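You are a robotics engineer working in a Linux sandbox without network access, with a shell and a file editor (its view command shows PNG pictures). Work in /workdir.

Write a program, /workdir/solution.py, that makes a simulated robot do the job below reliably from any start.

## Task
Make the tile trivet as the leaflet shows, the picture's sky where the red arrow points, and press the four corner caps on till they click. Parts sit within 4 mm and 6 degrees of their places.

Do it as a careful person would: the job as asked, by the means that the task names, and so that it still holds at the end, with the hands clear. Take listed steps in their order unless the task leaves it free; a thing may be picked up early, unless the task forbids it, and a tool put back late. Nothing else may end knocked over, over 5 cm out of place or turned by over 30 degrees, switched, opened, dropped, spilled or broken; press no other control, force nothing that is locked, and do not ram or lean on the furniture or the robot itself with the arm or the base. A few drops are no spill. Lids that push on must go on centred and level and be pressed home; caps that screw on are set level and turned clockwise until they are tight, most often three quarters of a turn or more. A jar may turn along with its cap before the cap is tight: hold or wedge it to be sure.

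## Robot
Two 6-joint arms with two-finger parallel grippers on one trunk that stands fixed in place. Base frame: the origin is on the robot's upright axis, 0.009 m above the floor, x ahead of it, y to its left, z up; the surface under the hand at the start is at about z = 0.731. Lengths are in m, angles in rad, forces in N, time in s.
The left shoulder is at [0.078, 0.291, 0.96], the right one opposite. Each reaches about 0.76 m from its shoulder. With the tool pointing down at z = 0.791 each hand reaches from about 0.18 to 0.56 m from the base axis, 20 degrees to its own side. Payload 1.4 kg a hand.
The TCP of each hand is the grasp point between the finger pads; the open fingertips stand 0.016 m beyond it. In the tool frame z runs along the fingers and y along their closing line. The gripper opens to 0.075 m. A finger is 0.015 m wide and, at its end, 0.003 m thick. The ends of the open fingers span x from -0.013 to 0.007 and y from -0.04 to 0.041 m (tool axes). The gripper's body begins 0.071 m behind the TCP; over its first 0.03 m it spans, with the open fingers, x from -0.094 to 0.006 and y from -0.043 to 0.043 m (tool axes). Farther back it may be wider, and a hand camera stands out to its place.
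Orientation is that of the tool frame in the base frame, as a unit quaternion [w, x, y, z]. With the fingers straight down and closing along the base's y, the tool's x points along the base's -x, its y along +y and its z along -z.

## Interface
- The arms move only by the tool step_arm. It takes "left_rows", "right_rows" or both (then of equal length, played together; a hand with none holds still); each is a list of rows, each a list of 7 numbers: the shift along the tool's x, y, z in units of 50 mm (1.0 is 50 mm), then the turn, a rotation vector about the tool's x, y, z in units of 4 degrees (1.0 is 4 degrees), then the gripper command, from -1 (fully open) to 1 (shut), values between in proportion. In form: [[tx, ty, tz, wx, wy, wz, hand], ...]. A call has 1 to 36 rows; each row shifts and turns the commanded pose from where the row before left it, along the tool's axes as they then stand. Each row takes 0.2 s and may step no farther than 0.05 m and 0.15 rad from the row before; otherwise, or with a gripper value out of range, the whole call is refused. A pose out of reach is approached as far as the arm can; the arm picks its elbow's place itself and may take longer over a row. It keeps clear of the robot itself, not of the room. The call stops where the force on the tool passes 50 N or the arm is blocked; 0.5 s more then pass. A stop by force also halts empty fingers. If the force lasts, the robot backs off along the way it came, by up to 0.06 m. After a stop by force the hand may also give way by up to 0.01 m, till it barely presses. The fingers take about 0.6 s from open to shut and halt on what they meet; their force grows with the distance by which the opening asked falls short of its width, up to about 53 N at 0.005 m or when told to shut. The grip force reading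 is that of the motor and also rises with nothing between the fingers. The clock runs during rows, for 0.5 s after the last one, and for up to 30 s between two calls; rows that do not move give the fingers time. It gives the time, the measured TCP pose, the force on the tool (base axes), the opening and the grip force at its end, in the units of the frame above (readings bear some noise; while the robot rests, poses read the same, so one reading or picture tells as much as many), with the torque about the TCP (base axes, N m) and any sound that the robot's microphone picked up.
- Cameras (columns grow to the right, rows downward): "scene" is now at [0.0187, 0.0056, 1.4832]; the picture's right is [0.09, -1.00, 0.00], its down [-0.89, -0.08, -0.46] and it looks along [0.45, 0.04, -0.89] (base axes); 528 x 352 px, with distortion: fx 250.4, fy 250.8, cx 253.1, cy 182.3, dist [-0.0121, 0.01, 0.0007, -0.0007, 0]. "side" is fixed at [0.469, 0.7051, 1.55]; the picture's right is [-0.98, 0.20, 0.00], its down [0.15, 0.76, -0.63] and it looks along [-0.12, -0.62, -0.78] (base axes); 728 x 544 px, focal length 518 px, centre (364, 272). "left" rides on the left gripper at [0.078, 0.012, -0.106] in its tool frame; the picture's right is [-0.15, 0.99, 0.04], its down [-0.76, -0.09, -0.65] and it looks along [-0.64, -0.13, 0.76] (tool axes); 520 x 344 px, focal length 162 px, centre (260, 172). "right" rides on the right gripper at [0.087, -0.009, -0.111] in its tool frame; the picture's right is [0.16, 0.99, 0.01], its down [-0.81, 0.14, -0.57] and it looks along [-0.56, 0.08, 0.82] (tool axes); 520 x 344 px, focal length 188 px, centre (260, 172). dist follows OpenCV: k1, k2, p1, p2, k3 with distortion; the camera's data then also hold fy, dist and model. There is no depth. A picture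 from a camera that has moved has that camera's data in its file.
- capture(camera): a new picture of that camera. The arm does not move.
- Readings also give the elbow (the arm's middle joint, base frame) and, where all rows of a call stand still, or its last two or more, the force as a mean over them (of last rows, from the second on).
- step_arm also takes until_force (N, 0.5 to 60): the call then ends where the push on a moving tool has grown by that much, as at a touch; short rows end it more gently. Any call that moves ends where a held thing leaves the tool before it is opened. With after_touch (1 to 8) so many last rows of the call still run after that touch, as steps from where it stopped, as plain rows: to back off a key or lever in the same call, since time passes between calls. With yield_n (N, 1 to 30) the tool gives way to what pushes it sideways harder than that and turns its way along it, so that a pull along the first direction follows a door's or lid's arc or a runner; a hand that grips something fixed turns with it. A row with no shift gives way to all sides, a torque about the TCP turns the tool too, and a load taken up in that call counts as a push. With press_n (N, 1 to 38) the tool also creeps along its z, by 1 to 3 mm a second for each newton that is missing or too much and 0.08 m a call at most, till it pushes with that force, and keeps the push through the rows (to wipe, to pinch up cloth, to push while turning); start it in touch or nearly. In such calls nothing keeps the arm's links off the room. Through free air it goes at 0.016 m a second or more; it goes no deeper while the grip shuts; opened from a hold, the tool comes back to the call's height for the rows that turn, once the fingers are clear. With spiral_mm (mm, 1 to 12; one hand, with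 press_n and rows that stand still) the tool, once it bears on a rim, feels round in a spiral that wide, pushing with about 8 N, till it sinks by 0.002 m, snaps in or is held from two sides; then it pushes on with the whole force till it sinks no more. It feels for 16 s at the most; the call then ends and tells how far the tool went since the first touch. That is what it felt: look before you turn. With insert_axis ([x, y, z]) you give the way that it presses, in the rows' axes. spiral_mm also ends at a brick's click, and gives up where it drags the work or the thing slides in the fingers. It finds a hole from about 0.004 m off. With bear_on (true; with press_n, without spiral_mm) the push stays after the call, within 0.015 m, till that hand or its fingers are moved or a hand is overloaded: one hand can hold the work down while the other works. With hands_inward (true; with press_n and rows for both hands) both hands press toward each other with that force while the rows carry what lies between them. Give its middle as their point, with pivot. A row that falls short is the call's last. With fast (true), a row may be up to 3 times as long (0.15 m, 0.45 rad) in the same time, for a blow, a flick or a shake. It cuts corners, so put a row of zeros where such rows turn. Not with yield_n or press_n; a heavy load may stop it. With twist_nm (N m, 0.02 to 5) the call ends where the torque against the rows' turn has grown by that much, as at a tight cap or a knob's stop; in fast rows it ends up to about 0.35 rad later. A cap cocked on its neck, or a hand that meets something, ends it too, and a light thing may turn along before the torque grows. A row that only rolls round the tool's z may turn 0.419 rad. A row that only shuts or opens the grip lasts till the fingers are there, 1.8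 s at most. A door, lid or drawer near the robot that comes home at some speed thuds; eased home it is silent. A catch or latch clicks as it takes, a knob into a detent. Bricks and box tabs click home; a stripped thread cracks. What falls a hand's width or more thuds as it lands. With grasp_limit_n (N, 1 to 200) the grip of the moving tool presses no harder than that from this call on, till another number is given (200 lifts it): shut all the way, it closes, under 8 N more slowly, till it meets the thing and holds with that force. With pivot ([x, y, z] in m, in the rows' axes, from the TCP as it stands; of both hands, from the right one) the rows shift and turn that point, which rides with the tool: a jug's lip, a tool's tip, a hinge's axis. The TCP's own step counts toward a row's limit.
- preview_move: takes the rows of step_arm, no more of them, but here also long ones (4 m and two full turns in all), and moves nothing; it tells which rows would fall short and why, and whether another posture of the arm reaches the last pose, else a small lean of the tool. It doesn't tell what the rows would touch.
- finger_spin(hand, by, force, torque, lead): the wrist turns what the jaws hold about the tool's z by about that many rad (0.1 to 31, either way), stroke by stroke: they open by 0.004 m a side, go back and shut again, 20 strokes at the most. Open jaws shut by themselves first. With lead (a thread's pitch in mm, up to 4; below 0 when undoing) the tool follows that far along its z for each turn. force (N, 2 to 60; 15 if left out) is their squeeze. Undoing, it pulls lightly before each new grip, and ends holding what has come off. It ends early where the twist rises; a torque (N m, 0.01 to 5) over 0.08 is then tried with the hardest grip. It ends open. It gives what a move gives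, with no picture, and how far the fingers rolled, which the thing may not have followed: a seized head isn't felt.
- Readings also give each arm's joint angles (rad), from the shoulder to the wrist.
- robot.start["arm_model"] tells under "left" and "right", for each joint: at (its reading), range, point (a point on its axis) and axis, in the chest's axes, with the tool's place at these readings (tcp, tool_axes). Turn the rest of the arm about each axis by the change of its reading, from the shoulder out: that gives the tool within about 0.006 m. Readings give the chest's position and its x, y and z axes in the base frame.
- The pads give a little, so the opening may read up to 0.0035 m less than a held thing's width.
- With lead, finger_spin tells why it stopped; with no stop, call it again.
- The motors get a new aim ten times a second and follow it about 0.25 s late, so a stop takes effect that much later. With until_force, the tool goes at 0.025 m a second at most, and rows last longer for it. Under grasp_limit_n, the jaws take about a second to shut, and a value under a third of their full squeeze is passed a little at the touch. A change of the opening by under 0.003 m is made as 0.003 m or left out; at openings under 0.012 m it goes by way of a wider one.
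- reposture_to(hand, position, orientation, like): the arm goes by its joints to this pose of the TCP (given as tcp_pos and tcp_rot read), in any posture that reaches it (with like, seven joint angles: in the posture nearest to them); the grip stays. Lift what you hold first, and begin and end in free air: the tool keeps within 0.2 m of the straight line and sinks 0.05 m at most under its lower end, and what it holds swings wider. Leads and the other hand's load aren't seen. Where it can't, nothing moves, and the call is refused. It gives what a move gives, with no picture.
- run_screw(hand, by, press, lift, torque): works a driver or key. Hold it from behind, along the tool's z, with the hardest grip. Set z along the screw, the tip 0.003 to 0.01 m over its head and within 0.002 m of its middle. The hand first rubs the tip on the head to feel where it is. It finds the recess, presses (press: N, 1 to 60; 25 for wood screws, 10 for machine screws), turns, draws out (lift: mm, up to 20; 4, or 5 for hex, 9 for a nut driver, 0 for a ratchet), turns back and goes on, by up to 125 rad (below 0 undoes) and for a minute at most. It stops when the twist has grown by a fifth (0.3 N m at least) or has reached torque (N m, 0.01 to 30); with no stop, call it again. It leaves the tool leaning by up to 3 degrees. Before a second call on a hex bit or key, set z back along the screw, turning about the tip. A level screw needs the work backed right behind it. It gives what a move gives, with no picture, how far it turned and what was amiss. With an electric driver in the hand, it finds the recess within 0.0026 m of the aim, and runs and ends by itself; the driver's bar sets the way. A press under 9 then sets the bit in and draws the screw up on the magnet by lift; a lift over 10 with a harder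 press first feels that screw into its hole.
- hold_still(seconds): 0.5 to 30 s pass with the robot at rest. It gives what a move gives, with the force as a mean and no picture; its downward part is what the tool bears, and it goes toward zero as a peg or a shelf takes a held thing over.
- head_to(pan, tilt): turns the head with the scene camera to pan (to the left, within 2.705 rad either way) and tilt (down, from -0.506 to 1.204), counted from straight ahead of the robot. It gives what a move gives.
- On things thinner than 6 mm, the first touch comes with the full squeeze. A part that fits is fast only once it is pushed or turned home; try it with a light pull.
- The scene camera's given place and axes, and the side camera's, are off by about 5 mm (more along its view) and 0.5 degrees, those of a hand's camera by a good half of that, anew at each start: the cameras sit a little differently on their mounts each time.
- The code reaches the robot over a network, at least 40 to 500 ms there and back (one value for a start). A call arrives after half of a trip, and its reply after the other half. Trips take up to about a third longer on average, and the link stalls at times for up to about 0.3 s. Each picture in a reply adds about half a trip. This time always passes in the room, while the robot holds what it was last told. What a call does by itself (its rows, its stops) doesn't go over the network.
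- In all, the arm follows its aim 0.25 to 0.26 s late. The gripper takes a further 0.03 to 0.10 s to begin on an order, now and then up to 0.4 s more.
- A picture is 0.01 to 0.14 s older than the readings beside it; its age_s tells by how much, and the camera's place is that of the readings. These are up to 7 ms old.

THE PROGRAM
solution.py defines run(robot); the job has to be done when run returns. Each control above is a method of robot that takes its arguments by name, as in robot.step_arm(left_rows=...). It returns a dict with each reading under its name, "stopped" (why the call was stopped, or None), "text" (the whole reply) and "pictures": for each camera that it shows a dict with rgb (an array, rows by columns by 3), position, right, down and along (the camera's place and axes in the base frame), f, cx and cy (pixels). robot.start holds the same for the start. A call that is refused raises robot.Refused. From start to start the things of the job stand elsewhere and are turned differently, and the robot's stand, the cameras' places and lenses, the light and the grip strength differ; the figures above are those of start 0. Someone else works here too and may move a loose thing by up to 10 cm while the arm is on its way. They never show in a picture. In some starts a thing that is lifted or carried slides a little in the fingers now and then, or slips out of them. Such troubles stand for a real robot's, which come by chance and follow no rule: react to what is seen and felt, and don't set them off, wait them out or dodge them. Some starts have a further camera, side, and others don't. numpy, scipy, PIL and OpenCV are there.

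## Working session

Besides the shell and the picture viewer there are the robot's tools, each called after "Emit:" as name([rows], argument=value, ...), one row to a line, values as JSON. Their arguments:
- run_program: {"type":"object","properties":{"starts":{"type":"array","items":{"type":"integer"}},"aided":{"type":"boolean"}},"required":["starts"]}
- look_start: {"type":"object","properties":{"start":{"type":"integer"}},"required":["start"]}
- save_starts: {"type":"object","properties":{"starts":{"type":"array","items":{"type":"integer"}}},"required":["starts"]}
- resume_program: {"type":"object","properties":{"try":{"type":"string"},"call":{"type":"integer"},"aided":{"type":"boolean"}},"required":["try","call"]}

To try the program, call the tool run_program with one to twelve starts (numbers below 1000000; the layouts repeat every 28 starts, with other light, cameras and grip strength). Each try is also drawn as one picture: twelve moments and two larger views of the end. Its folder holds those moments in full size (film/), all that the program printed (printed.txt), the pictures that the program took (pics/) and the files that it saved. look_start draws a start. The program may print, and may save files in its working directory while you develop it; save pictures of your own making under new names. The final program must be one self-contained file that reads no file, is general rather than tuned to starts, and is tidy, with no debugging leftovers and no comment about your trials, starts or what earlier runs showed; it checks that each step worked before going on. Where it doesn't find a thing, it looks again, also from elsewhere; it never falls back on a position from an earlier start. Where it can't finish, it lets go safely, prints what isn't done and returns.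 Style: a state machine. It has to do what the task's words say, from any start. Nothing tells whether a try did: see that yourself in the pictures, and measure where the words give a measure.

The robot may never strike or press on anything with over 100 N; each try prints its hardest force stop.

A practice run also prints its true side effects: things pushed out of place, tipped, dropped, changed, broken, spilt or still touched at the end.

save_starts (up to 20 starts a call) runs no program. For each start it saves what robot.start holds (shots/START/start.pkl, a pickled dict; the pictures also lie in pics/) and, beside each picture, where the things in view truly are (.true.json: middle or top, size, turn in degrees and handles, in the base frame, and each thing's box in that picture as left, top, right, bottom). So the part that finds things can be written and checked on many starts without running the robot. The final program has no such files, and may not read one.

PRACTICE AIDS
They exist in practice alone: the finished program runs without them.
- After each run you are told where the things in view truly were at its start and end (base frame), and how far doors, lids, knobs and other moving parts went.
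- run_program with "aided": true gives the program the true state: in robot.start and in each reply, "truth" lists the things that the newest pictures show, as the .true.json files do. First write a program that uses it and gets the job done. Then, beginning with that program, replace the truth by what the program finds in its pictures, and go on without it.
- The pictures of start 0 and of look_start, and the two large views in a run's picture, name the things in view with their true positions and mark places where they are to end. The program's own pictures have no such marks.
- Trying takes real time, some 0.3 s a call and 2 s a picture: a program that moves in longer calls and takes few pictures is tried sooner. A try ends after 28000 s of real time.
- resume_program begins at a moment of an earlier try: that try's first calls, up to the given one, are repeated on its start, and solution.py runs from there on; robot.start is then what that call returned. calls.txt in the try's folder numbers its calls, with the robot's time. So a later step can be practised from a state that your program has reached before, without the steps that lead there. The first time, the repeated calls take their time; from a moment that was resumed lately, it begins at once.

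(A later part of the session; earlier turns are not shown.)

Emit:
run_program(starts=[1075,1037,1078,1004,1008,1021], aided=true)

```text
start 1075: the program ran to its end; ended at 1060 s after 685 calls; force stops 0; side effects: none; picture: runs/042_start1075/film.png
truly, at the start (base frame, m): trivet board middle [0.492, -0.068, 0.75], turned -105.0 degrees; short rail middle [0.494, 0.149, 0.739], turned 164.0 degrees; long rail middle [0.285, -0.073, 0.739], turned -95.0 degrees; short rail middle [0.359, -0.03, 0.739], turned 73.0 degrees; long rail middle [0.347, -0.324, 0.739], turned 87.0 degrees; sun tile middle [0.694, 0.298, 0.737], turned -79.0 degrees; cloud tile middle [0.378, 0.237, 0.737], turned -113.0 degrees; balloon tile middle [0.503, 0.245, 0.737], turned -146.0 degrees; birds tile middle [0.631, 0.214, 0.737], turned 159.0 degrees; peak tile middle [0.615, -0.269, 0.737], turned -106.0 degrees; ridge tile middle [0.249, -0.367, 0.737], turned -122.0 degrees; basket tile middle [0.644, 0.069, 0.737], turned -90.0 degrees; house tile middle [0.495, -0.413, 0.737], turned -23.0 degrees; swan tile middle [0.747, 0.221, 0.737], turned -96.0 degrees; boat tile middle [0.279, -0.494, 0.737], turned -171.0 degrees; fir tile middle [0.504, -0.558, 0.737], turned -177.0 degrees
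truly, at the end (base frame, m): trivet board middle [0.387, -0.125, 0.75], turned -64.0 degrees; short rail middle [0.339, -0.026, 0.753], turned -154.0 degrees; long rail middle [0.464, -0.087, 0.753], turned -64.0 degrees; short rail middle [0.436, -0.223, 0.753], turned 26.0 degrees; long rail middle [0.336, -0.309, 0.742], turned -48.0 degrees; sun tile middle [0.374, 0.084, 0.737], turned -31.0 degrees; cloud tile middle [0.378, 0.237, 0.737], turned -113.0 degrees; balloon tile middle [0.503, 0.245, 0.737], turned -146.0 degrees; birds tile middle [0.631, 0.214, 0.737], turned 159.0 degrees; peak tile middle [0.615, -0.269, 0.737], turned -106.0 degrees; ridge tile middle [0.249, -0.367, 0.737], turned -122.0 degrees; basket tile middle [0.644, 0.069, 0.737], turned -90.0 degrees; house tile middle [0.495, -0.413, 0.737], turned -23.0 degrees; swan tile middle [0.747, 0.221, 0.737], turned -96.0 degrees; boat tile middle [0.279, -0.494, 0.737], turned -171.0 degrees; fir tile middle [0.504, -0.558, 0.737], turned -177.0 degrees

start 1037: the program ran to its end; ended at 653 s after 404 calls; force stops 0; side effects: tv short1 is still touched; picture: runs/042_start1037/film.png
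truly, at the start (base frame, m): trivet board middle [0.496, 0.086, 0.751], turned -78.0 degrees; short rail middle [0.269, 0.34, 0.74], turned -67.0 degrees; long rail middle [0.282, 0.027, 0.74], turned -74.0 degrees; short rail middle [0.33, -0.24, 0.74], turned -85.0 degrees; long rail middle [0.334, 0.066, 0.74], turned -78.0 degrees; sun tile middle [0.636, 0.458, 0.738], turned -35.0 degrees; cloud tile middle [0.6, -0.375, 0.738], turned 142.0 degrees; balloon tile middle [0.498, 0.404, 0.738], turned 80.0 degrees; birds tile middle [0.675, -0.302, 0.738], turned 26.0 degrees; peak tile middle [0.479, -0.169, 0.738], turned -162.0 degrees; ridge tile middle [0.667, -0.156, 0.738], turned 101.0 degrees; basket tile middle [0.546, 0.513, 0.738], turned 122.0 degrees; house tile middle [0.408, 0.248, 0.738], turned -17.0 degrees; swan tile middle [0.586, -0.156, 0.738], turned 44.0 degrees; boat tile middle [0.348, 0.424, 0.738], turned -1.0 degrees; fir tile middle [0.564, 0.364, 0.738], turned 13.0 degrees
truly, at the end (base frame, m): trivet board middle [0.479, 0.157, 0.751], turned -107.0 degrees; short rail middle [0.511, 0.261, 0.754], turned -17.0 degrees; long rail middle [0.282, 0.027, 0.74], turned -74.0 degrees; short rail middle [0.446, 0.053, 0.79], turned 163.0 degrees; long rail middle [0.333, 0.066, 0.74], turned -79.0 degrees; sun tile middle [0.636, 0.458, 0.738], turned -35.0 degrees; cloud tile middle [0.6, -0.375, 0.738], turned 142.0 degrees; balloon tile middle [0.498, 0.404, 0.738], turned 80.0 degrees; birds tile middle [0.675, -0.302, 0.738], turned 26.0 degrees; peak tile middle [0.479, -0.169, 0.738], turned -162.0 degrees; ridge tile middle [0.667, -0.156, 0.738], turned 101.0 degrees; basket tile middle [0.546, 0.513, 0.738],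 turned 122.0 degrees; house tile middle [0.431, 0.461, 0.738], turned 60.0 degrees; swan tile middle [0.586, -0.156, 0.738], turned 44.0 degrees; boat tile middle [0.348, 0.424, 0.738], turned -1.0 degrees; fir tile middle [0.564, 0.364, 0.738], turned 13.0 degrees

start 1078: the program ran to its end; ended at 481 s after 270 calls; force stops 0; side effects: tv short0 is still touched; picture: runs/042_start1078/film.png
truly, at the start (base frame, m): trivet board middle [0.537, -0.007, 0.759], turned -77.0 degrees; short rail middle [0.393, 0.236, 0.748], turned -86.0 degrees; long rail middle [0.307, -0.034, 0.748], turned -100.0 degrees; short rail middle [0.394, -0.046, 0.748], turned 87.0 degrees; long rail middle [0.472, -0.271, 0.748], turned 86.0 degrees; sun tile middle [0.279, 0.223, 0.746], turned -5.0 degrees; cloud tile middle [0.533, -0.226, 0.746], turned 100.0 degrees; balloon tile middle [0.61, -0.162, 0.746], turned -102.0 degrees; birds tile middle [0.386, -0.344, 0.746], turned -21.0 degrees; peak tile middle [0.543, -0.475, 0.746], turned 35.0 degrees; ridge tile middle [0.571, -0.333, 0.746], turned -105.0 degrees; basket tile middle [0.663, 0.284, 0.746], turned 166.0 degrees; house tile middle [0.461, 0.313, 0.746], turned 115.0 degrees; swan tile middle [0.758, 0.354, 0.746], turned 159.0 degrees; boat tile middle [0.519, 0.358, 0.746], turned -71.0 degrees; fir tile middle [0.492, 0.218, 0.746], turned 33.0 degrees
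truly, at the end (base frame, m): trivet board middle [0.44, 0.026, 0.759], turned -60.0 degrees; short rail middle [0.391, 0.111, 0.798], turned 30.0 degrees; long rail middle [0.306, -0.08, 0.748], turned -74.0 degrees; short rail middle [0.363, 0.38, 0.748], turned -179.0 degrees; long rail middle [0.472, -0.271, 0.748], turned 86.0 degrees; sun tile middle [0.279, 0.223, 0.746], turned -5.0 degrees; cloud tile middle [0.533, -0.226, 0.746], turned 100.0 degrees; balloon tile middle [0.61, -0.162, 0.746], turned -102.0 degrees; birds tile middle [0.386, -0.344, 0.746], turned -21.0 degrees; peak tile middle [0.543, -0.475, 0.746], turned 35.0 degrees; ridge tile middle [0.571, -0.333, 0.746], turned -105.0 degrees; basket tile middle [0.663, 0.284, 0.746], turned 166.0 degrees; house tile middle [0.461, 0.313, 0.746], turned 115.0 degrees; swan tile middle [0.758, 0.354, 0.746], turned 159.0 degrees; boat tile middle [0.519, 0.358, 0.746], turned -71.0 degrees; fir tile middle [0.492, 0.218, 0.746], turned 33.0 degrees

start 1004: the program ran to its end; ended at 361 s after 184 calls; force stops 0; side effects: tv short0 is still touched; picture: runs/042_start1004/film.png
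truly, at the start (base frame, m): trivet board middle [0.482, 0.033, 0.754], turned -91.0 degrees; short rail middle [0.347, 0.265, 0.744], turned -74.0 degrees; long rail middle [0.29, -0.052, 0.744], turned -83.0 degrees; short rail middle [0.378, -0.245, 0.744], turned -107.0 degrees; long rail middle [0.325, 0.045, 0.744], turned -87.0 degrees; sun tile middle [0.553, 0.285, 0.742], turned 62.0 degrees; cloud tile middle [0.512, 0.349, 0.742], turned 98.0 degrees; balloon tile middle [0.503, -0.126, 0.742], turned 85.0 degrees; birds tile middle [0.616, 0.338, 0.742], turned -9.0 degrees; peak tile middle [0.645, -0.231, 0.742], turned -129.0 degrees; ridge tile middle [0.634, -0.145, 0.742], turned 76.0 degrees; basket tile middle [0.408, 0.427, 0.742], turned -116.0 degrees; house tile middle [0.272, 0.306, 0.742], turned -164.0 degrees; swan tile middle [0.502, -0.284, 0.742], turned -40.0 degrees; boat tile middle [0.448, 0.339, 0.742], turned 22.0 degrees; fir tile middle [0.532, -0.209, 0.742], turned 24.0 degrees
truly, at the end (base frame, m): trivet board middle [0.445, 0.051, 0.754], turned -77.0 degrees; short rail middle [0.423, 0.147, 0.794], turned 13.0 degrees; long rail middle [0.29, -0.052, 0.744], turned -83.0 degrees; short rail middle [0.378, -0.245, 0.744], turned -107.0 degrees; long rail middle [0.325, 0.045, 0.744], turned -87.0 degrees; sun tile middle [0.553, 0.285, 0.742], turned 62.0 degrees; cloud tile middle [0.512, 0.349, 0.742], turned 98.0 degrees; balloon tile middle [0.503, -0.126, 0.742], turned 85.0 degrees; birds tile middle [0.616, 0.338, 0.742], turned -9.0 degrees; peak tile middle [0.645, -0.231, 0.742], turned -129.0 degrees; ridge tile middle [0.634, -0.145, 0.742], turned 76.0 degrees; basket tile middle [0.408, 0.427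, 0.742], turned -116.0 degrees; house tile middle [0.272, 0.306, 0.742], turned -164.0 degrees; swan tile middle [0.502, -0.284, 0.742], turned -40.0 degrees; boat tile middle [0.448, 0.339, 0.742], turned 22.0 degrees; fir tile middle [0.532, -0.209, 0.742], turned 24.0 degrees

start 1008: the program ran to its end; ended at 1312 s after 691 calls; force stops 0; side effects: none; picture: runs/042_start1008/film.png
truly, at the start (base frame, m): trivet board middle [0.423, 0.098, 0.748], turned -85.0 degrees; short rail middle [0.273, 0.358, 0.737], turned -58.0 degrees; long rail middle [0.242, 0.01, 0.737], turned -75.0 degrees; short rail middle [0.389, -0.183, 0.737], turned -66.0 degrees; long rail middle [0.276, 0.066, 0.737], turned -75.0 degrees; sun tile middle [0.574, -0.411, 0.736], turned 89.0 degrees; cloud tile middle [0.481, -0.082, 0.736], turned -70.0 degrees; balloon tile middle [0.331, -0.251, 0.736], turned -4.0 degrees; birds tile middle [0.44, 0.265, 0.736], turned 141.0 degrees; peak tile middle [0.487, -0.222, 0.736], turned -78.0 degrees; ridge tile middle [0.558, 0.35, 0.736], turned 174.0 degrees; basket tile middle [0.233, 0.252, 0.736], turned -57.0 degrees; house tile middle [0.542, -0.28, 0.736], turned 170.0 degrees; swan tile middle [0.495, 0.388, 0.736], turned -90.0 degrees; boat tile middle [0.605, -0.133, 0.736], turned 106.0 degrees; fir tile middle [0.375, 0.299, 0.736], turned 11.0 degrees
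truly, at the end (base frame, m): trivet board middle [0.422, 0.098, 0.748], turned -85.0 degrees; short rail middle [0.413, 0.197, 0.75], turned 5.0 degrees; long rail middle [0.499, 0.105, 0.75], turned -85.0 degrees; short rail middle [0.431, -0.001, 0.75], turned 5.0 degrees; long rail middle [0.318, 0.069, 0.74], turned -84.0 degrees; sun tile middle [0.385, -0.12, 0.736], turned 60.0 degrees; cloud tile middle [0.481, -0.081, 0.736], turned -69.0 degrees; balloon tile middle [0.331, -0.251, 0.736], turned -4.0 degrees; birds tile middle [0.44, 0.265, 0.736], turned 141.0 degrees; peak tile middle [0.487, -0.222, 0.736], turned -78.0 degrees; ridge tile middle [0.558, 0.35, 0.736], turned 174.0 degrees; basket tile middle [0.233, 0.252, 0.736], turned -57.0 degrees; house tile middle [0.542, -0.28, 0.736], turned 170.0 degrees; swan tile middle [0.495, 0.388, 0.736], turned -90.0 degrees; boat tile middle [0.605, -0.133, 0.736], turned 106.0 degrees; fir tile middle [0.375, 0.299, 0.736], turned 11.0 degrees

start 1021: the program ran to its end; ended at 2519 s after 1281 calls; force stops 0; side effects: none; picture: runs/042_start1021/film.png
truly, at the start (base frame, m): trivet board middle [0.517, -0.186, 0.765], turned -103.0 degrees; short rail middle [0.428, 0.1, 0.754], turned -89.0 degrees; long rail middle [0.336, -0.096, 0.754], turned -97.0 degrees; short rail middle [0.287, -0.446, 0.754], turned 54.0 degrees; long rail middle [0.384, -0.158, 0.754], turned -95.0 degrees; sun tile middle [0.655, 0.169, 0.752], turned 55.0 degrees; cloud tile middle [0.486, -0.613, 0.752], turned -130.0 degrees; balloon tile middle [0.407, -0.377, 0.752], turned 156.0 degrees; birds tile middle [0.65, 0.059, 0.752], turned 60.0 degrees; peak tile middle [0.558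, 0.024, 0.752], turned -58.0 degrees; ridge tile middle [0.762, 0.052, 0.752], turned -112.0 degrees; basket tile middle [0.539, -0.494, 0.752], turned 60.0 degrees; house tile middle [0.411, -0.502, 0.752], turned -143.0 degrees; swan tile middle [0.455, 0.238, 0.752], turned 67.0 degrees; boat tile middle [0.778, 0.164, 0.752], turned -68.0 degrees; fir tile middle [0.559, -0.398, 0.752], turned 22.0 degrees
truly, at the end (base frame, m): trivet board middle [0.43, -0.182, 0.765], turned -67.0 degrees; short rail middle [0.472, -0.278, 0.768], turned -157.0 degrees; long rail middle [0.505, -0.15, 0.774], turned 113.0 degrees; short rail middle [0.389, -0.086, 0.768], turned 23.0 degrees; long rail middle [0.34, -0.579, 0.754], turned 75.0 degrees; sun tile middle [0.655, 0.169, 0.752], turned 55.0 degrees; cloud tile middle [0.486, -0.613, 0.752], turned -130.0 degrees; balloon tile middle [0.407, -0.377, 0.752], turned 156.0 degrees; birds tile middle [0.65, 0.059, 0.752], turned 60.0 degrees; peak tile middle [0.558, 0.024, 0.752], turned -58.0 degrees; ridge tile middle [0.762, 0.052, 0.752], turned -112.0 degrees; basket tile middle [0.539, -0.494, 0.752], turned 60.0 degrees; house tile middle [0.411, -0.502, 0.752], turned -143.0 degrees; swan tile middle [0.455, 0.238, 0.752], turned 67.0 degrees; boat tile middle [0.778, 0.164, 0.752], turned -68.0 degrees; fir tile middle [0.559, -0.398, 0.752], turned 22.0 degrees
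Not done: long rail, tile 1 of row 1, tile 2 of row 1, tile 3 of row 1, tile 4 of row 1, tile 1 of row 2, tile 2 of row 2, tile 3 of row 2, tile 4 of row 2, tile 1 of row 3, tile 2 of row 3, tile 3 of row 3, tile 4 of row 3, long rail, cap, cap, cap, cap
```

```bash
cd /workdir && ls && ls runs 2>/dev/null | tail -20; cat exp/e14.py; cat lg; cat build.py
```

```text
build.py
cs
dev
exp
lg
pics
runs
sb
shots
sm
solution.py
src
start0
v
037_start1075
037_start1076
037_start1078
038_start1076
039_start1076
040_start1037
040_start1067
040_start1069
040_start1075
040_start1076
040_start1078
041_start1037
041_start1075
041_start1076
042_start1004
042_start1008
042_start1021
042_start1037
042_start1075
042_start1078
# ---- practice only: let rails fall on their way, to test the recovery
_rng=np.random.default_rng(); _count=collections.Counter(); _NDROP=3; _STOP=True
_build=Job.build; _play=Arm.play
def play(a,steps):
    if not _G.get('drop') or len(steps)<4: return _play(a,steps)
    _G['drop']=False; k=int(_rng.uniform(.45,1)*len(steps))
    rows=[[*(st/ROW_UNITS).tolist(),1. if i<k-2 else 0.3] for i,st in enumerate(steps[:k+1])]
    a.opening=.35*WIDEST; a.note(a.robot.step_arm(**{a.side+'_rows':rows[:36]}))
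    LOG('DROP',a.load.name,k,len(steps),origin(inverse(_G['job'].table.board.pose)@a.pose@a.hold)/MM)
    a.grip(0); raise Setback('drop')
def build(s):
    _,arm,part,_,goal=s.move
    if part.shape.kind=='tile' and _STOP: return None
    if part.shape.kind=='cap': return None
    if part.shape.kind!='rail' or _count[len(s.steps)]>=_NDROP: return _build(s)
    _count[len(s.steps)]+=1; s.pick(s.move); _G['drop']=True
    s.setbacks=s.moves=0; s.table.vain_tries.clear()
    s.travel(arm,raised(goal@inverse(arm.hold),0.036))
Job.build=build; Arm.play=play
_p2=print
def print(*a,**k):
    if 'file' in k or not str(a[0]).startswith('Setback'): _p2(*a,**k)
    else: LOG('PRINT',*a)
#!/bin/bash
# lg RUN from to [grep]
awk -v a=${2:-0} -v b=${3:-99999} '$1>=a && $1<=b' /workdir/runs/$1/log.txt | sed 's/  */ /g; s/\[ /[/g; s/ \]/]/g; s/-0\.\([] ]\)/0\1/g; s/\.\([] ]\)/\1/g' | grep -E "${4:-.}" | cut -c1-200
import glob,sys
parts=[open(f).read().strip('\n') for f in sorted(glob.glob('/workdir/src/*.py'))]
for n in sys.argv[1:]:
    parts.append("RESUME=('%s',%s)"%tuple(n.split(':')) if ':' in n else open(f'/workdir/exp/{n}.py').read())
open('/workdir/solution.py','w').write('\n\n\n'.join(parts)+'\n')
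compile(open('/workdir/solution.py').read(),'solution.py','exec')
```

```bash
cd /workdir && for s in 1021 1075 1008 1037 1078 1004; do echo == $s; ./lg 042_start$s 0 9999 'DROP|PRINT|POSTURE' | cut -c1-150; tail -3 runs/042_start$s/printed.txt | cut -c1-200; done
```

```text
== 1021
155 DROP short rail 12 13 [-102.4 0.2 32.9]
156 PRINT Setback: drop
164 POSTURE up 0 1.55
164 POSTURE up 0 1.55
164 POSTURE side 0 1.18
164 POSTURE side 3 1.18
164 POSTURE up 0 1.55
187 POSTURE up 0 1.79
187 POSTURE up 0 1.79
187 POSTURE side 0 1.23
187 POSTURE side 3 1.15
187 POSTURE up 0 1.79
196 DROP short rail 11 17 [-35.8 -49.4 28.1]
197 PRINT Setback: drop
205 POSTURE up 0 0.95
205 POSTURE up 0 0.95
205 POSTURE side 0 0.82
205 POSTURE side 3 0.72
205 POSTURE up 0 0.95
205 PRINT Setback: the short rail is not where it was seen
213 POSTURE up 0 1.62
213 POSTURE up 0 1.62
213 POSTURE side 0 0.93
213 POSTURE side 3 1.07
213 POSTURE up 0 1.62
229 POSTURE up 0 1.7
229 POSTURE up 0 1.7
229 POSTURE side 0 1.19
229 POSTURE side 3 1.04
229 POSTURE up 0 1.7
251 POSTURE up 0 1.78
251 POSTURE up 0 1.78
251 POSTURE side 0 1.23
251 POSTURE side 3 1.18
251 POSTURE up 0 1.78
263 DROP short rail 9 17 [-5.7 -78.8 31.2]
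264 PRINT Setback: drop
272 POSTURE up 0 1.63
272 POSTURE up 0 1.63
272 POSTURE side 0 1.19
272 POSTURE side 3 1.25
272 POSTURE up 0 1.63
293 POSTURE up 0 1.77
293 POSTURE up 0 1.77
293 POSTURE side 0 1.23
293 POSTURE side 3 1.15
293 POSTURE up 0 1.77
330 POSTURE up 0 1.54
330 POSTURE up 0 1.54
330 POSTURE side 0 1.11
330 POSTURE side 3 1.12
330 POSTURE up 0 1.54
344 DROP short rail 8 14 [-11.6 7.1 34.4]
345 PRINT Setback: drop
353 POSTURE up 0 1.63
353 POSTURE up 0 1.63
353 POSTURE side 0 1.25
353 POSTURE side 3 1.13
353 POSTURE up 0 1.63
375 POSTURE up 0 1.78
375 POSTURE up 0 1.78
375 POSTURE side 0 1.21
375 POSTURE side 3 1.16
375 POSTURE up 0 1.78
388 DROP short rail 7 10 [69.3 -1.1 31.7]
389 PRINT Setback: drop
397 POSTURE up 0 1.81
397 POSTURE up 0 1.81
397 POSTURE side 0 1.26
397 POSTURE side 3 1.16
397 POSTURE up 0 1.81
416 POSTURE up 0 1.79
416 POSTURE up 0 1.79
416 POSTURE side 0 1.16
416 POSTURE side 3 1.22
416 POSTURE up 0 1.79
428 DROP short rail 15 17 [103.6 -3.1 38.7]
429 PRINT Setback: drop
437 POSTURE up 0 1.61
437 POSTURE up 0 1.61
437 POSTURE side 0 1.17
437 POSTURE side 3 1.15
437 POSTURE up 0 1.61
459 POSTURE up 0 1.7
459 POSTURE up 0 1.7
459 POSTURE side 0 1.09
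459 POSTURE side 3 0.95
459 POSTURE up 0 1.7
510 DROP long rail 20 28 [-18 52.5 28.8]
511 PRINT Setback: drop
519 POSTURE up 0 1.73
519 POSTURE up 0 1.73
519 POSTURE side 0 1.43
519 POSTURE side 3 1.37
519 POSTURE up 0 1.73
521 PRINT Setback: the hand does not get over the long rail
529 POSTURE up 0 1.73
529 POSTURE up 0 1.73
529 POSTURE side 0 1.36
529 POSTURE side 3 1.4
529 POSTURE up 0 1.73
551 POSTURE up 0 1.82
551 POSTURE up 0 1.82
551 POSTURE side 0 1.33
551 POSTURE side 3 1.28
551 POSTURE up 0 1.82
562 DROP long rail 12 24 [-102.8 57.9 33.3]
563 PRINT Setback: drop
571 POSTURE up 0 1.67
571 POSTURE up 0 1.67
571 POSTURE side 0 1.2
571 POSTURE side 3 1.25
571 POSTURE up 0 1.67
581 DROP long rail 15 16 [-1.2 80.2 36.1]
582 PRINT Setback: drop
590 POSTURE up 0 1.41
590 POSTURE up 0 1.41
590 POSTURE side 0 1.12
590 POSTURE side 3 1.07
590 POSTURE up 0 1.41
592 PRINT Setback: the long rail is not where it was seen
600 POSTURE up 0 1.17
600 POSTURE up 0 1.17
600 POSTURE side 0 0.82
600 POSTURE side 3 0.86
600 POSTURE up 0 1.17
604 PRINT Setback: the long rail is not where it was seen
659 POSTURE up 0 1.71
659 POSTURE up 0 1.71
659 POSTURE side 0 1.28
659 POSTURE side 3 1.22
659 POSTURE up 0 1.71
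675 POSTURE up 0 1.59
675 POSTURE up 0 1.59
675 POSTURE side 0 1.24
675 POSTURE side 3 1.18
675 POSTURE up 0 1.59
675 PRINT Setback: the hand does not get over the long rail
683 POSTURE up 0 1.61
683 POSTURE up 0 1.61
683 POSTURE side 0 1.31
683 POSTURE side 3 1.32
683 POSTURE up 0 1.61
704 POSTURE up 0 1.68
704 POSTURE up 0 1.68
704 POSTURE side 0 1.19
704 POSTURE side 3 1.24
704 POSTURE up 0 1.68
766 PRINT Setback: the rail does not go all the way down
774 POSTURE up 0 1.36
774 POSTURE up 0 1.36
774 POSTURE side 0 1.02
774 POSTURE side 3 1.17
774 POSTURE up 0 1.36
778 PRINT Setback: the long rail is not where it was seen
786 POSTURE up 0 1.74
786 POSTURE up 0 1.74
786 POSTURE side 0 1.34
786 POSTURE side 3 1.36
786 POSTURE up 0 1.74
812 POSTURE up 0 1.66
812 POSTURE up 0 1.66
812 POSTURE side 0 1.27
812 POSTURE side 3 1.15
812 POSTURE up 0 1.66
881 PRINT Setback: the rail does not go all the way down
889 POSTURE up 0 1.84
889 POSTURE up 0 1.84
889 POSTURE side 0 1.45
889 POSTURE side 3 1.42
889 POSTURE up 0 1.84
909 POSTURE up 0 1.7
909 POSTURE up 0 1.7
909 POSTURE side 0 1.21
909 POSTURE side 3 1.23
909 POSTURE up 0 1.7
985 PRINT Setback: the rail does not go all the way down
993 POSTURE up 0 1.81
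993 POSTURE up 0 1.81
993 POSTURE side 0 1.37
993 POSTURE side 3 1.29
993 POSTURE up 0 1.81
1013 POSTURE up 0 1.69
1013 POSTURE up 0 1.69
1013 POSTURE side 0 1.16
1013 POSTURE side 3 1.16
1013 POSTURE up 0 1.69
1077 PRINT Setback: the rail does not go all the way down
1085 POSTURE up 0 0.72
1085 POSTURE up 0 0.72
1085 POSTURE side 0 0.76
1085 POSTURE side 3 0.79
1085 POSTURE up 0 0.72
1085 PRINT Setback: the long rail is not where it was seen
1093 POSTURE up 0 1.81
1093 POSTURE up 0 1.81
1093 POSTURE side 0 1.44
1093 POSTURE side 3 1.46
1093 POSTURE up 0 1.81
1116 POSTURE up 0 1.64
1116 POSTURE up 0 1.64
1116 POSTURE side 0 1.16
1116 POSTURE side 3 1.16
1116 POSTURE up 0 1.64
1184 PRINT Setback: the rail does not go all the way down
1192 POSTURE up 0 1.77
1192 POSTURE up 0 1.77
1192 POSTURE side 0 1.36
1192 POSTURE side 3 1.44
1192 POSTURE up 0 1.77
1212 POSTURE up 0 1.68
1212 POSTURE up 0 1.68
1212 POSTURE side 0 1.21
1212 POSTURE side 3 1.26
1212 POSTURE up 0 1.68
1276 PRINT Setback: the rail does not go all the way down
1276 PRINT Not done: long rail, tile 1 of row 1, tile 2 of row 1, tile 3 of row 1, tile 4 of row 1, tile 1 of row 2, tile 2 of row 2, tile 3 of row 2,
Not done: long rail, tile 1 of row 1, tile 2 of row 1, tile 3 of row 1, tile 4 of row 1, tile 1 of row 2, tile 2 of row 2, tile 3 of row 2, tile 4 of row 2, tile 1 of row 3, tile 2 of row 3, tile 3 of
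== 1075
226 DROP short rail 8 10 [-97.9 0.8 36]
227 PRINT Setback: drop
235 POSTURE up 0 1.7
235 POSTURE up 0 1.7
235 POSTURE side 0 1.21
235 POSTURE side 3 1.22
235 POSTURE up 0 1.7
254 POSTURE up 0 1.75
254 POSTURE up 0 1.75
254 POSTURE side 0 1.27
254 POSTURE side 3 1.15
254 POSTURE up 0 1.75
262 DROP short rail 6 10 [-27.3 -0.3 31.4]
263 PRINT Setback: drop
271 POSTURE up 0 1.59
271 POSTURE up 0 1.59
271 POSTURE side 0 1.28
271 POSTURE side 3 1.28
271 POSTURE up 0 1.59
294 POSTURE up 0 1.79
294 POSTURE up 0 1.79
294 POSTURE side 0 1.28
294 POSTURE side 3 1.22
294 POSTURE up 0 1.79
302 DROP short rail 5 10 [15.4 4 33.3]
303 PRINT Setback: drop
346 POSTURE up 0 1.82
346 POSTURE up 0 1.82
346 POSTURE side 0 1.16
346 POSTURE side 3 1.23
346 POSTURE up 0 1.82
390 POSTURE up 0 1.24
390 POSTURE up 0 1.24
390 POSTURE side 0 1.14
390 POSTURE side 3 1.26
390 POSTURE up 0 1.24
439 POSTURE up 0 1.5
439 POSTURE up 0 1.5
439 POSTURE side 0 1.09
439 POSTURE side 3 1.13
439 POSTURE up 0 1.5
449 DROP short rail 2 4 [116.1 6.7 38.1]
450 PRINT Setback: drop
458 POSTURE up 0 1.66
458 POSTURE up 0 1.66
458 POSTURE side 0 1.33
458 POSTURE side 3 1.15
458 POSTURE up 0 1.66
466 DROP short rail 3 4 [107.8 2 38.6]
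467 PRINT Setback: drop
475 POSTURE up 0 1.66
475 POSTURE up 0 1.66
475 POSTURE side 0 1.25
475 POSTURE side 3 1.22
475 POSTURE up 0 1.66
482 DROP short rail 3 4 [110 -1.2 36.9]
483 PRINT Setback: drop
491 POSTURE up 0 1.75
491 POSTURE up 0 1.75
491 POSTURE side 0 1.31
491 POSTURE side 3 1.25
491 POSTURE up 0 1.75
540 DROP long rail 5 10 [89.2 3.8 32.4]
541 PRINT Setback: drop
549 POSTURE up 0 1.3
549 POSTURE up 0 1.3
549 POSTURE side 0 1.73
549 POSTURE side 3 1.8
549 PRINT Setback: the long rail lies on another face
557 POSTURE up 0 1.79
557 POSTURE up 0 1.79
557 POSTURE side 0 1.38
557 POSTURE side 3 1.34
557 POSTURE up 0 1.79
567 DROP long rail 15 17 [-1 86.3 39]
568 PRINT Setback: drop
577 POSTURE up 0 1.39
577 POSTURE up 0 1.39
577 POSTURE side 0 1.25
577 POSTURE side 3 1.18
577 POSTURE up 0 1.39
577 PRINT Setback: the hand does not get over the long rail
585 POSTURE up 0 1.71
585 POSTURE up 0 1.71
585 POSTURE side 0 1.38
585 POSTURE side 3 1.45
585 POSTURE up 0 1.71
622 POSTURE up 0 1.75
622 POSTURE up 0 1.75
622 POSTURE side 0 1.37
622 POSTURE side 3 1.31
622 POSTURE up 0 1.75
== 1008
124 DROP short rail 7 11 [-128.2 -19.9 30.6]
125 PRINT Setback: drop
133 POSTURE up 0 1.45
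133 POSTURE up 0 1.45
133 POSTURE side 0 1.55
133 POSTURE side 3 1.8
133 PRINT Setback: the short rail lies on another face
141 POSTURE side 0 1.8
141 POSTURE up 0 1.28
141 POSTURE side 0 1.8
141 POSTURE side 3 1.5
141 POSTURE side 0 1.8
160 POSTURE side 0 1.68
160 POSTURE up 0 1.27
160 POSTURE side 0 1.68
160 POSTURE side 3 1.49
160 POSTURE side 0 1.68
182 POSTURE up 0 1.75
182 POSTURE up 0 1.75
182 POSTURE side 0 1.18
182 POSTURE side 3 1.24
182 POSTURE up 0 1.75
191 DROP short rail 5 6 [-99.9 0.5 35.9]
192 PRINT Setback: drop
200 POSTURE up 0 1.68
200 POSTURE up 0 1.68
200 POSTURE side 0 1.33
200 POSTURE side 3 1.25
200 POSTURE up 0 1.68
223 POSTURE up 0 1.72
223 POSTURE up 0 1.72
223 POSTURE side 0 1.21
223 POSTURE side 3 1.28
223 POSTURE up 0 1.72
258 POSTURE up 0 1.82
258 POSTURE up 0 1.82
258 POSTURE side 0 1.4
258 POSTURE side 3 1.26
258 POSTURE up 0 1.82
267 DROP short rail 9 13 [130.1 -8.6 30.6]
268 PRINT Setback: drop
276 POSTURE up 0 1.86
276 POSTURE up 0 1.86
276 POSTURE side 0 1.3
276 POSTURE side 3 1.26
276 POSTURE up 0 1.86
285 DROP short rail 5 9 [120.8 -6.3 36.9]
286 PRINT Setback: drop
294 POSTURE up 0 1.63
294 POSTURE up 0 1.63
294 POSTURE side 0 1.34
294 POSTURE side 3 1.3
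294 POSTURE up 0 1.63
313 POSTURE up 0 1.85
313 POSTURE up 0 1.85
313 POSTURE side 0 1.29
313 POSTURE side 3 1.29
313 POSTURE up 0 1.85
321 DROP short rail 3 7 [144.2 -13.4 24.6]
322 PRINT Setback: drop
330 POSTURE up 0 1.83
330 POSTURE up 0 1.83
330 POSTURE side 0 1.36
330 POSTURE side 3 1.24
330 POSTURE up 0 1.83
379 DROP long rail 5 8 [1.1 36.5 32.7]
380 PRINT Setback: drop
388 POSTURE up 0 1.44
388 POSTURE up 0 1.44
388 POSTURE side 0 0.98
388 POSTURE side 3 0.81
388 POSTURE up 0 1.44
396 PRINT Setback: the long rail is not where it was seen
404 POSTURE up 0 1.42
404 POSTURE up 0 1.42
404 POSTURE side 0 1.13
404 POSTURE side 3 1.23
404 POSTURE up 0 1.42
429 POSTURE up 0 1.66
429 POSTURE up 0 1.66
429 POSTURE side 0 1.17
429 POSTURE side 3 1.04
429 POSTURE up 0 1.66
437 DROP long rail 4 8 [4.9 4.8 31.5]
438 PRINT Setback: drop
446 POSTURE up 0 1.62
446 POSTURE up 0 1.62
446 POSTURE side 0 1.31
446 POSTURE side 3 1.35
446 POSTURE up 0 1.62
455 DROP long rail 5 9 [21.5 2.8 31]
456 PRINT Setback: drop
464 POSTURE up 0 1.56
464 POSTURE up 0 1.56
464 POSTURE side 0 1.14
464 POSTURE side 3 1.21
464 POSTURE up 0 1.56
488 POSTURE up 0 1.54
488 POSTURE up 0 1.54
488 POSTURE side 0 1.18
488 POSTURE side 3 1.19
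488 POSTURE up 0 1.54
555 PRINT Setback: the rail does not go all the way down
563 POSTURE up 0 1.19
563 POSTURE up 0 1.19
563 POSTURE side 0 1.38
563 POSTURE side 3 1.32
563 PRINT Setback: the long rail lies on another face
571 POSTURE side 0 1.36
571 POSTURE up 0 1.23
571 POSTURE side 0 1.36
571 POSTURE side 3 1.33
571 POSTURE side 0 1.36
591 POSTURE side 0 1.43
591 POSTURE up 0 1.19
591 POSTURE side 0 1.43
591 POSTURE side 3 1.26
591 POSTURE side 0 1.43
611 POSTURE up 0 1.72
611 POSTURE up 0 1.72
611 POSTURE side 0 1.39
611 POSTURE side 3 1.28
611 POSTURE up 0 1.72
632 POSTURE up 0 1.81
632 POSTURE up 0 1.81
632 POSTURE side 0 1.39
632 POSTURE side 3 1.47
632 POSTURE up 0 1.81
== 1037
163 DROP short rail 7 10 [-108.9 -26.6 37.7]
164 PRINT Setback: drop
205 POSTURE up 0 1.48
205 POSTURE up 0 1.48
205 POSTURE side 0 1.01
205 POSTURE side 3 1.05
205 POSTURE up 0 1.48
228 POSTURE up 0 1.84
228 POSTURE up 0 1.84
228 POSTURE side 0 1.27
228 POSTURE side 3 1.25
228 POSTURE up 0 1.84
236 DROP short rail 9 11 [-107.9 -3.7 41.4]
237 PRINT Setback: drop
245 POSTURE up 0 1.17
245 POSTURE up 0 1.17
245 POSTURE side 0 1.5
245 POSTURE side 3 1.54
245 PRINT Setback: the short rail lies on another face
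253 POSTURE side 0 1.5
253 POSTURE up 0 1.08
253 POSTURE side 0 1.5
253 POSTURE side 3 1.34
253 POSTURE side 0 1.5
282 POSTURE side 0 1.68
282 POSTURE up 0 1.24
282 POSTURE side 0 1.68
282 POSTURE side 3 1.44
282 POSTURE side 0 1.68
303 POSTURE up 0 1.67
303 POSTURE up 0 1.67
303 POSTURE side 0 1.06
303 POSTURE side 3 1.23
303 POSTURE up 0 1.67
313 DROP short rail 6 14 [-79.2 -117.3 24.9]
314 PRINT Setback: drop
322 POSTURE up 0 1.82
322 POSTURE up 0 1.82
322 POSTURE side 0 1.25
322 POSTURE side 3 1.24
322 POSTURE up 0 1.82
357 POSTURE up 0 1.81
357 POSTURE up 0 1.81
357 POSTURE side 0 1.25
357 POSTURE side 3 1.24
357 POSTURE up 0 1.81
365 DROP short rail 15 19 [136.3 -0.9 34.6]
366 PRINT Setback: drop
374 POSTURE up 0 1.67
374 POSTURE up 0 1.67
374 POSTURE side 0 1.21
374 POSTURE side 3 1.21
374 POSTURE up 0 1.67
384 DROP short rail 6 7 [107.7 0.1 39.6]
385 PRINT Setback: drop
393 POSTURE up 0 1.57
393 POSTURE up 0 1.57
393 POSTURE side 0 1.41
393 POSTURE side 3 1.38
393 POSTURE up 0 1.57
== 1078
190 DROP short rail 13 20 [-125.1 20.9 36]
191 PRINT Setback: drop
199 POSTURE up 0 1.77
199 POSTURE up 0 1.77
199 POSTURE side 0 1.28
199 POSTURE side 3 1.32
199 POSTURE up 0 1.77
223 POSTURE up 0 1.69
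223 POSTURE up 0 1.69
223 POSTURE side 0 0.98
223 POSTURE side 3 1.0
223 POSTURE up 0 1.69
233 DROP short rail 17 28 [-123 12.5 26.7]
234 PRINT Setback: drop
242 POSTURE up 0 1.44
242 POSTURE up 0 1.44
242 POSTURE side 0 0.87
242 POSTURE side 3 1.03
242 POSTURE up 0 1.44
262 POSTURE up 0 1.86
262 POSTURE up 0 1.86
262 POSTURE side 0 1.25
262 POSTURE side 3 1.15
262 POSTURE up 0 1.86
== 1004
141 DROP short rail 13 15 [-102.8 0.2 36.4]
142 PRINT Setback: drop
150 POSTURE up 0 1.61
150 POSTURE up 0 1.61
150 POSTURE side 0 1.35
150 POSTURE side 3 1.21
150 POSTURE up 0 1.61
171 POSTURE up 0 1.86
171 POSTURE up 0 1.86
171 POSTURE side 0 1.28
171 POSTURE side 3 1.31
171 POSTURE up 0 1.86
```

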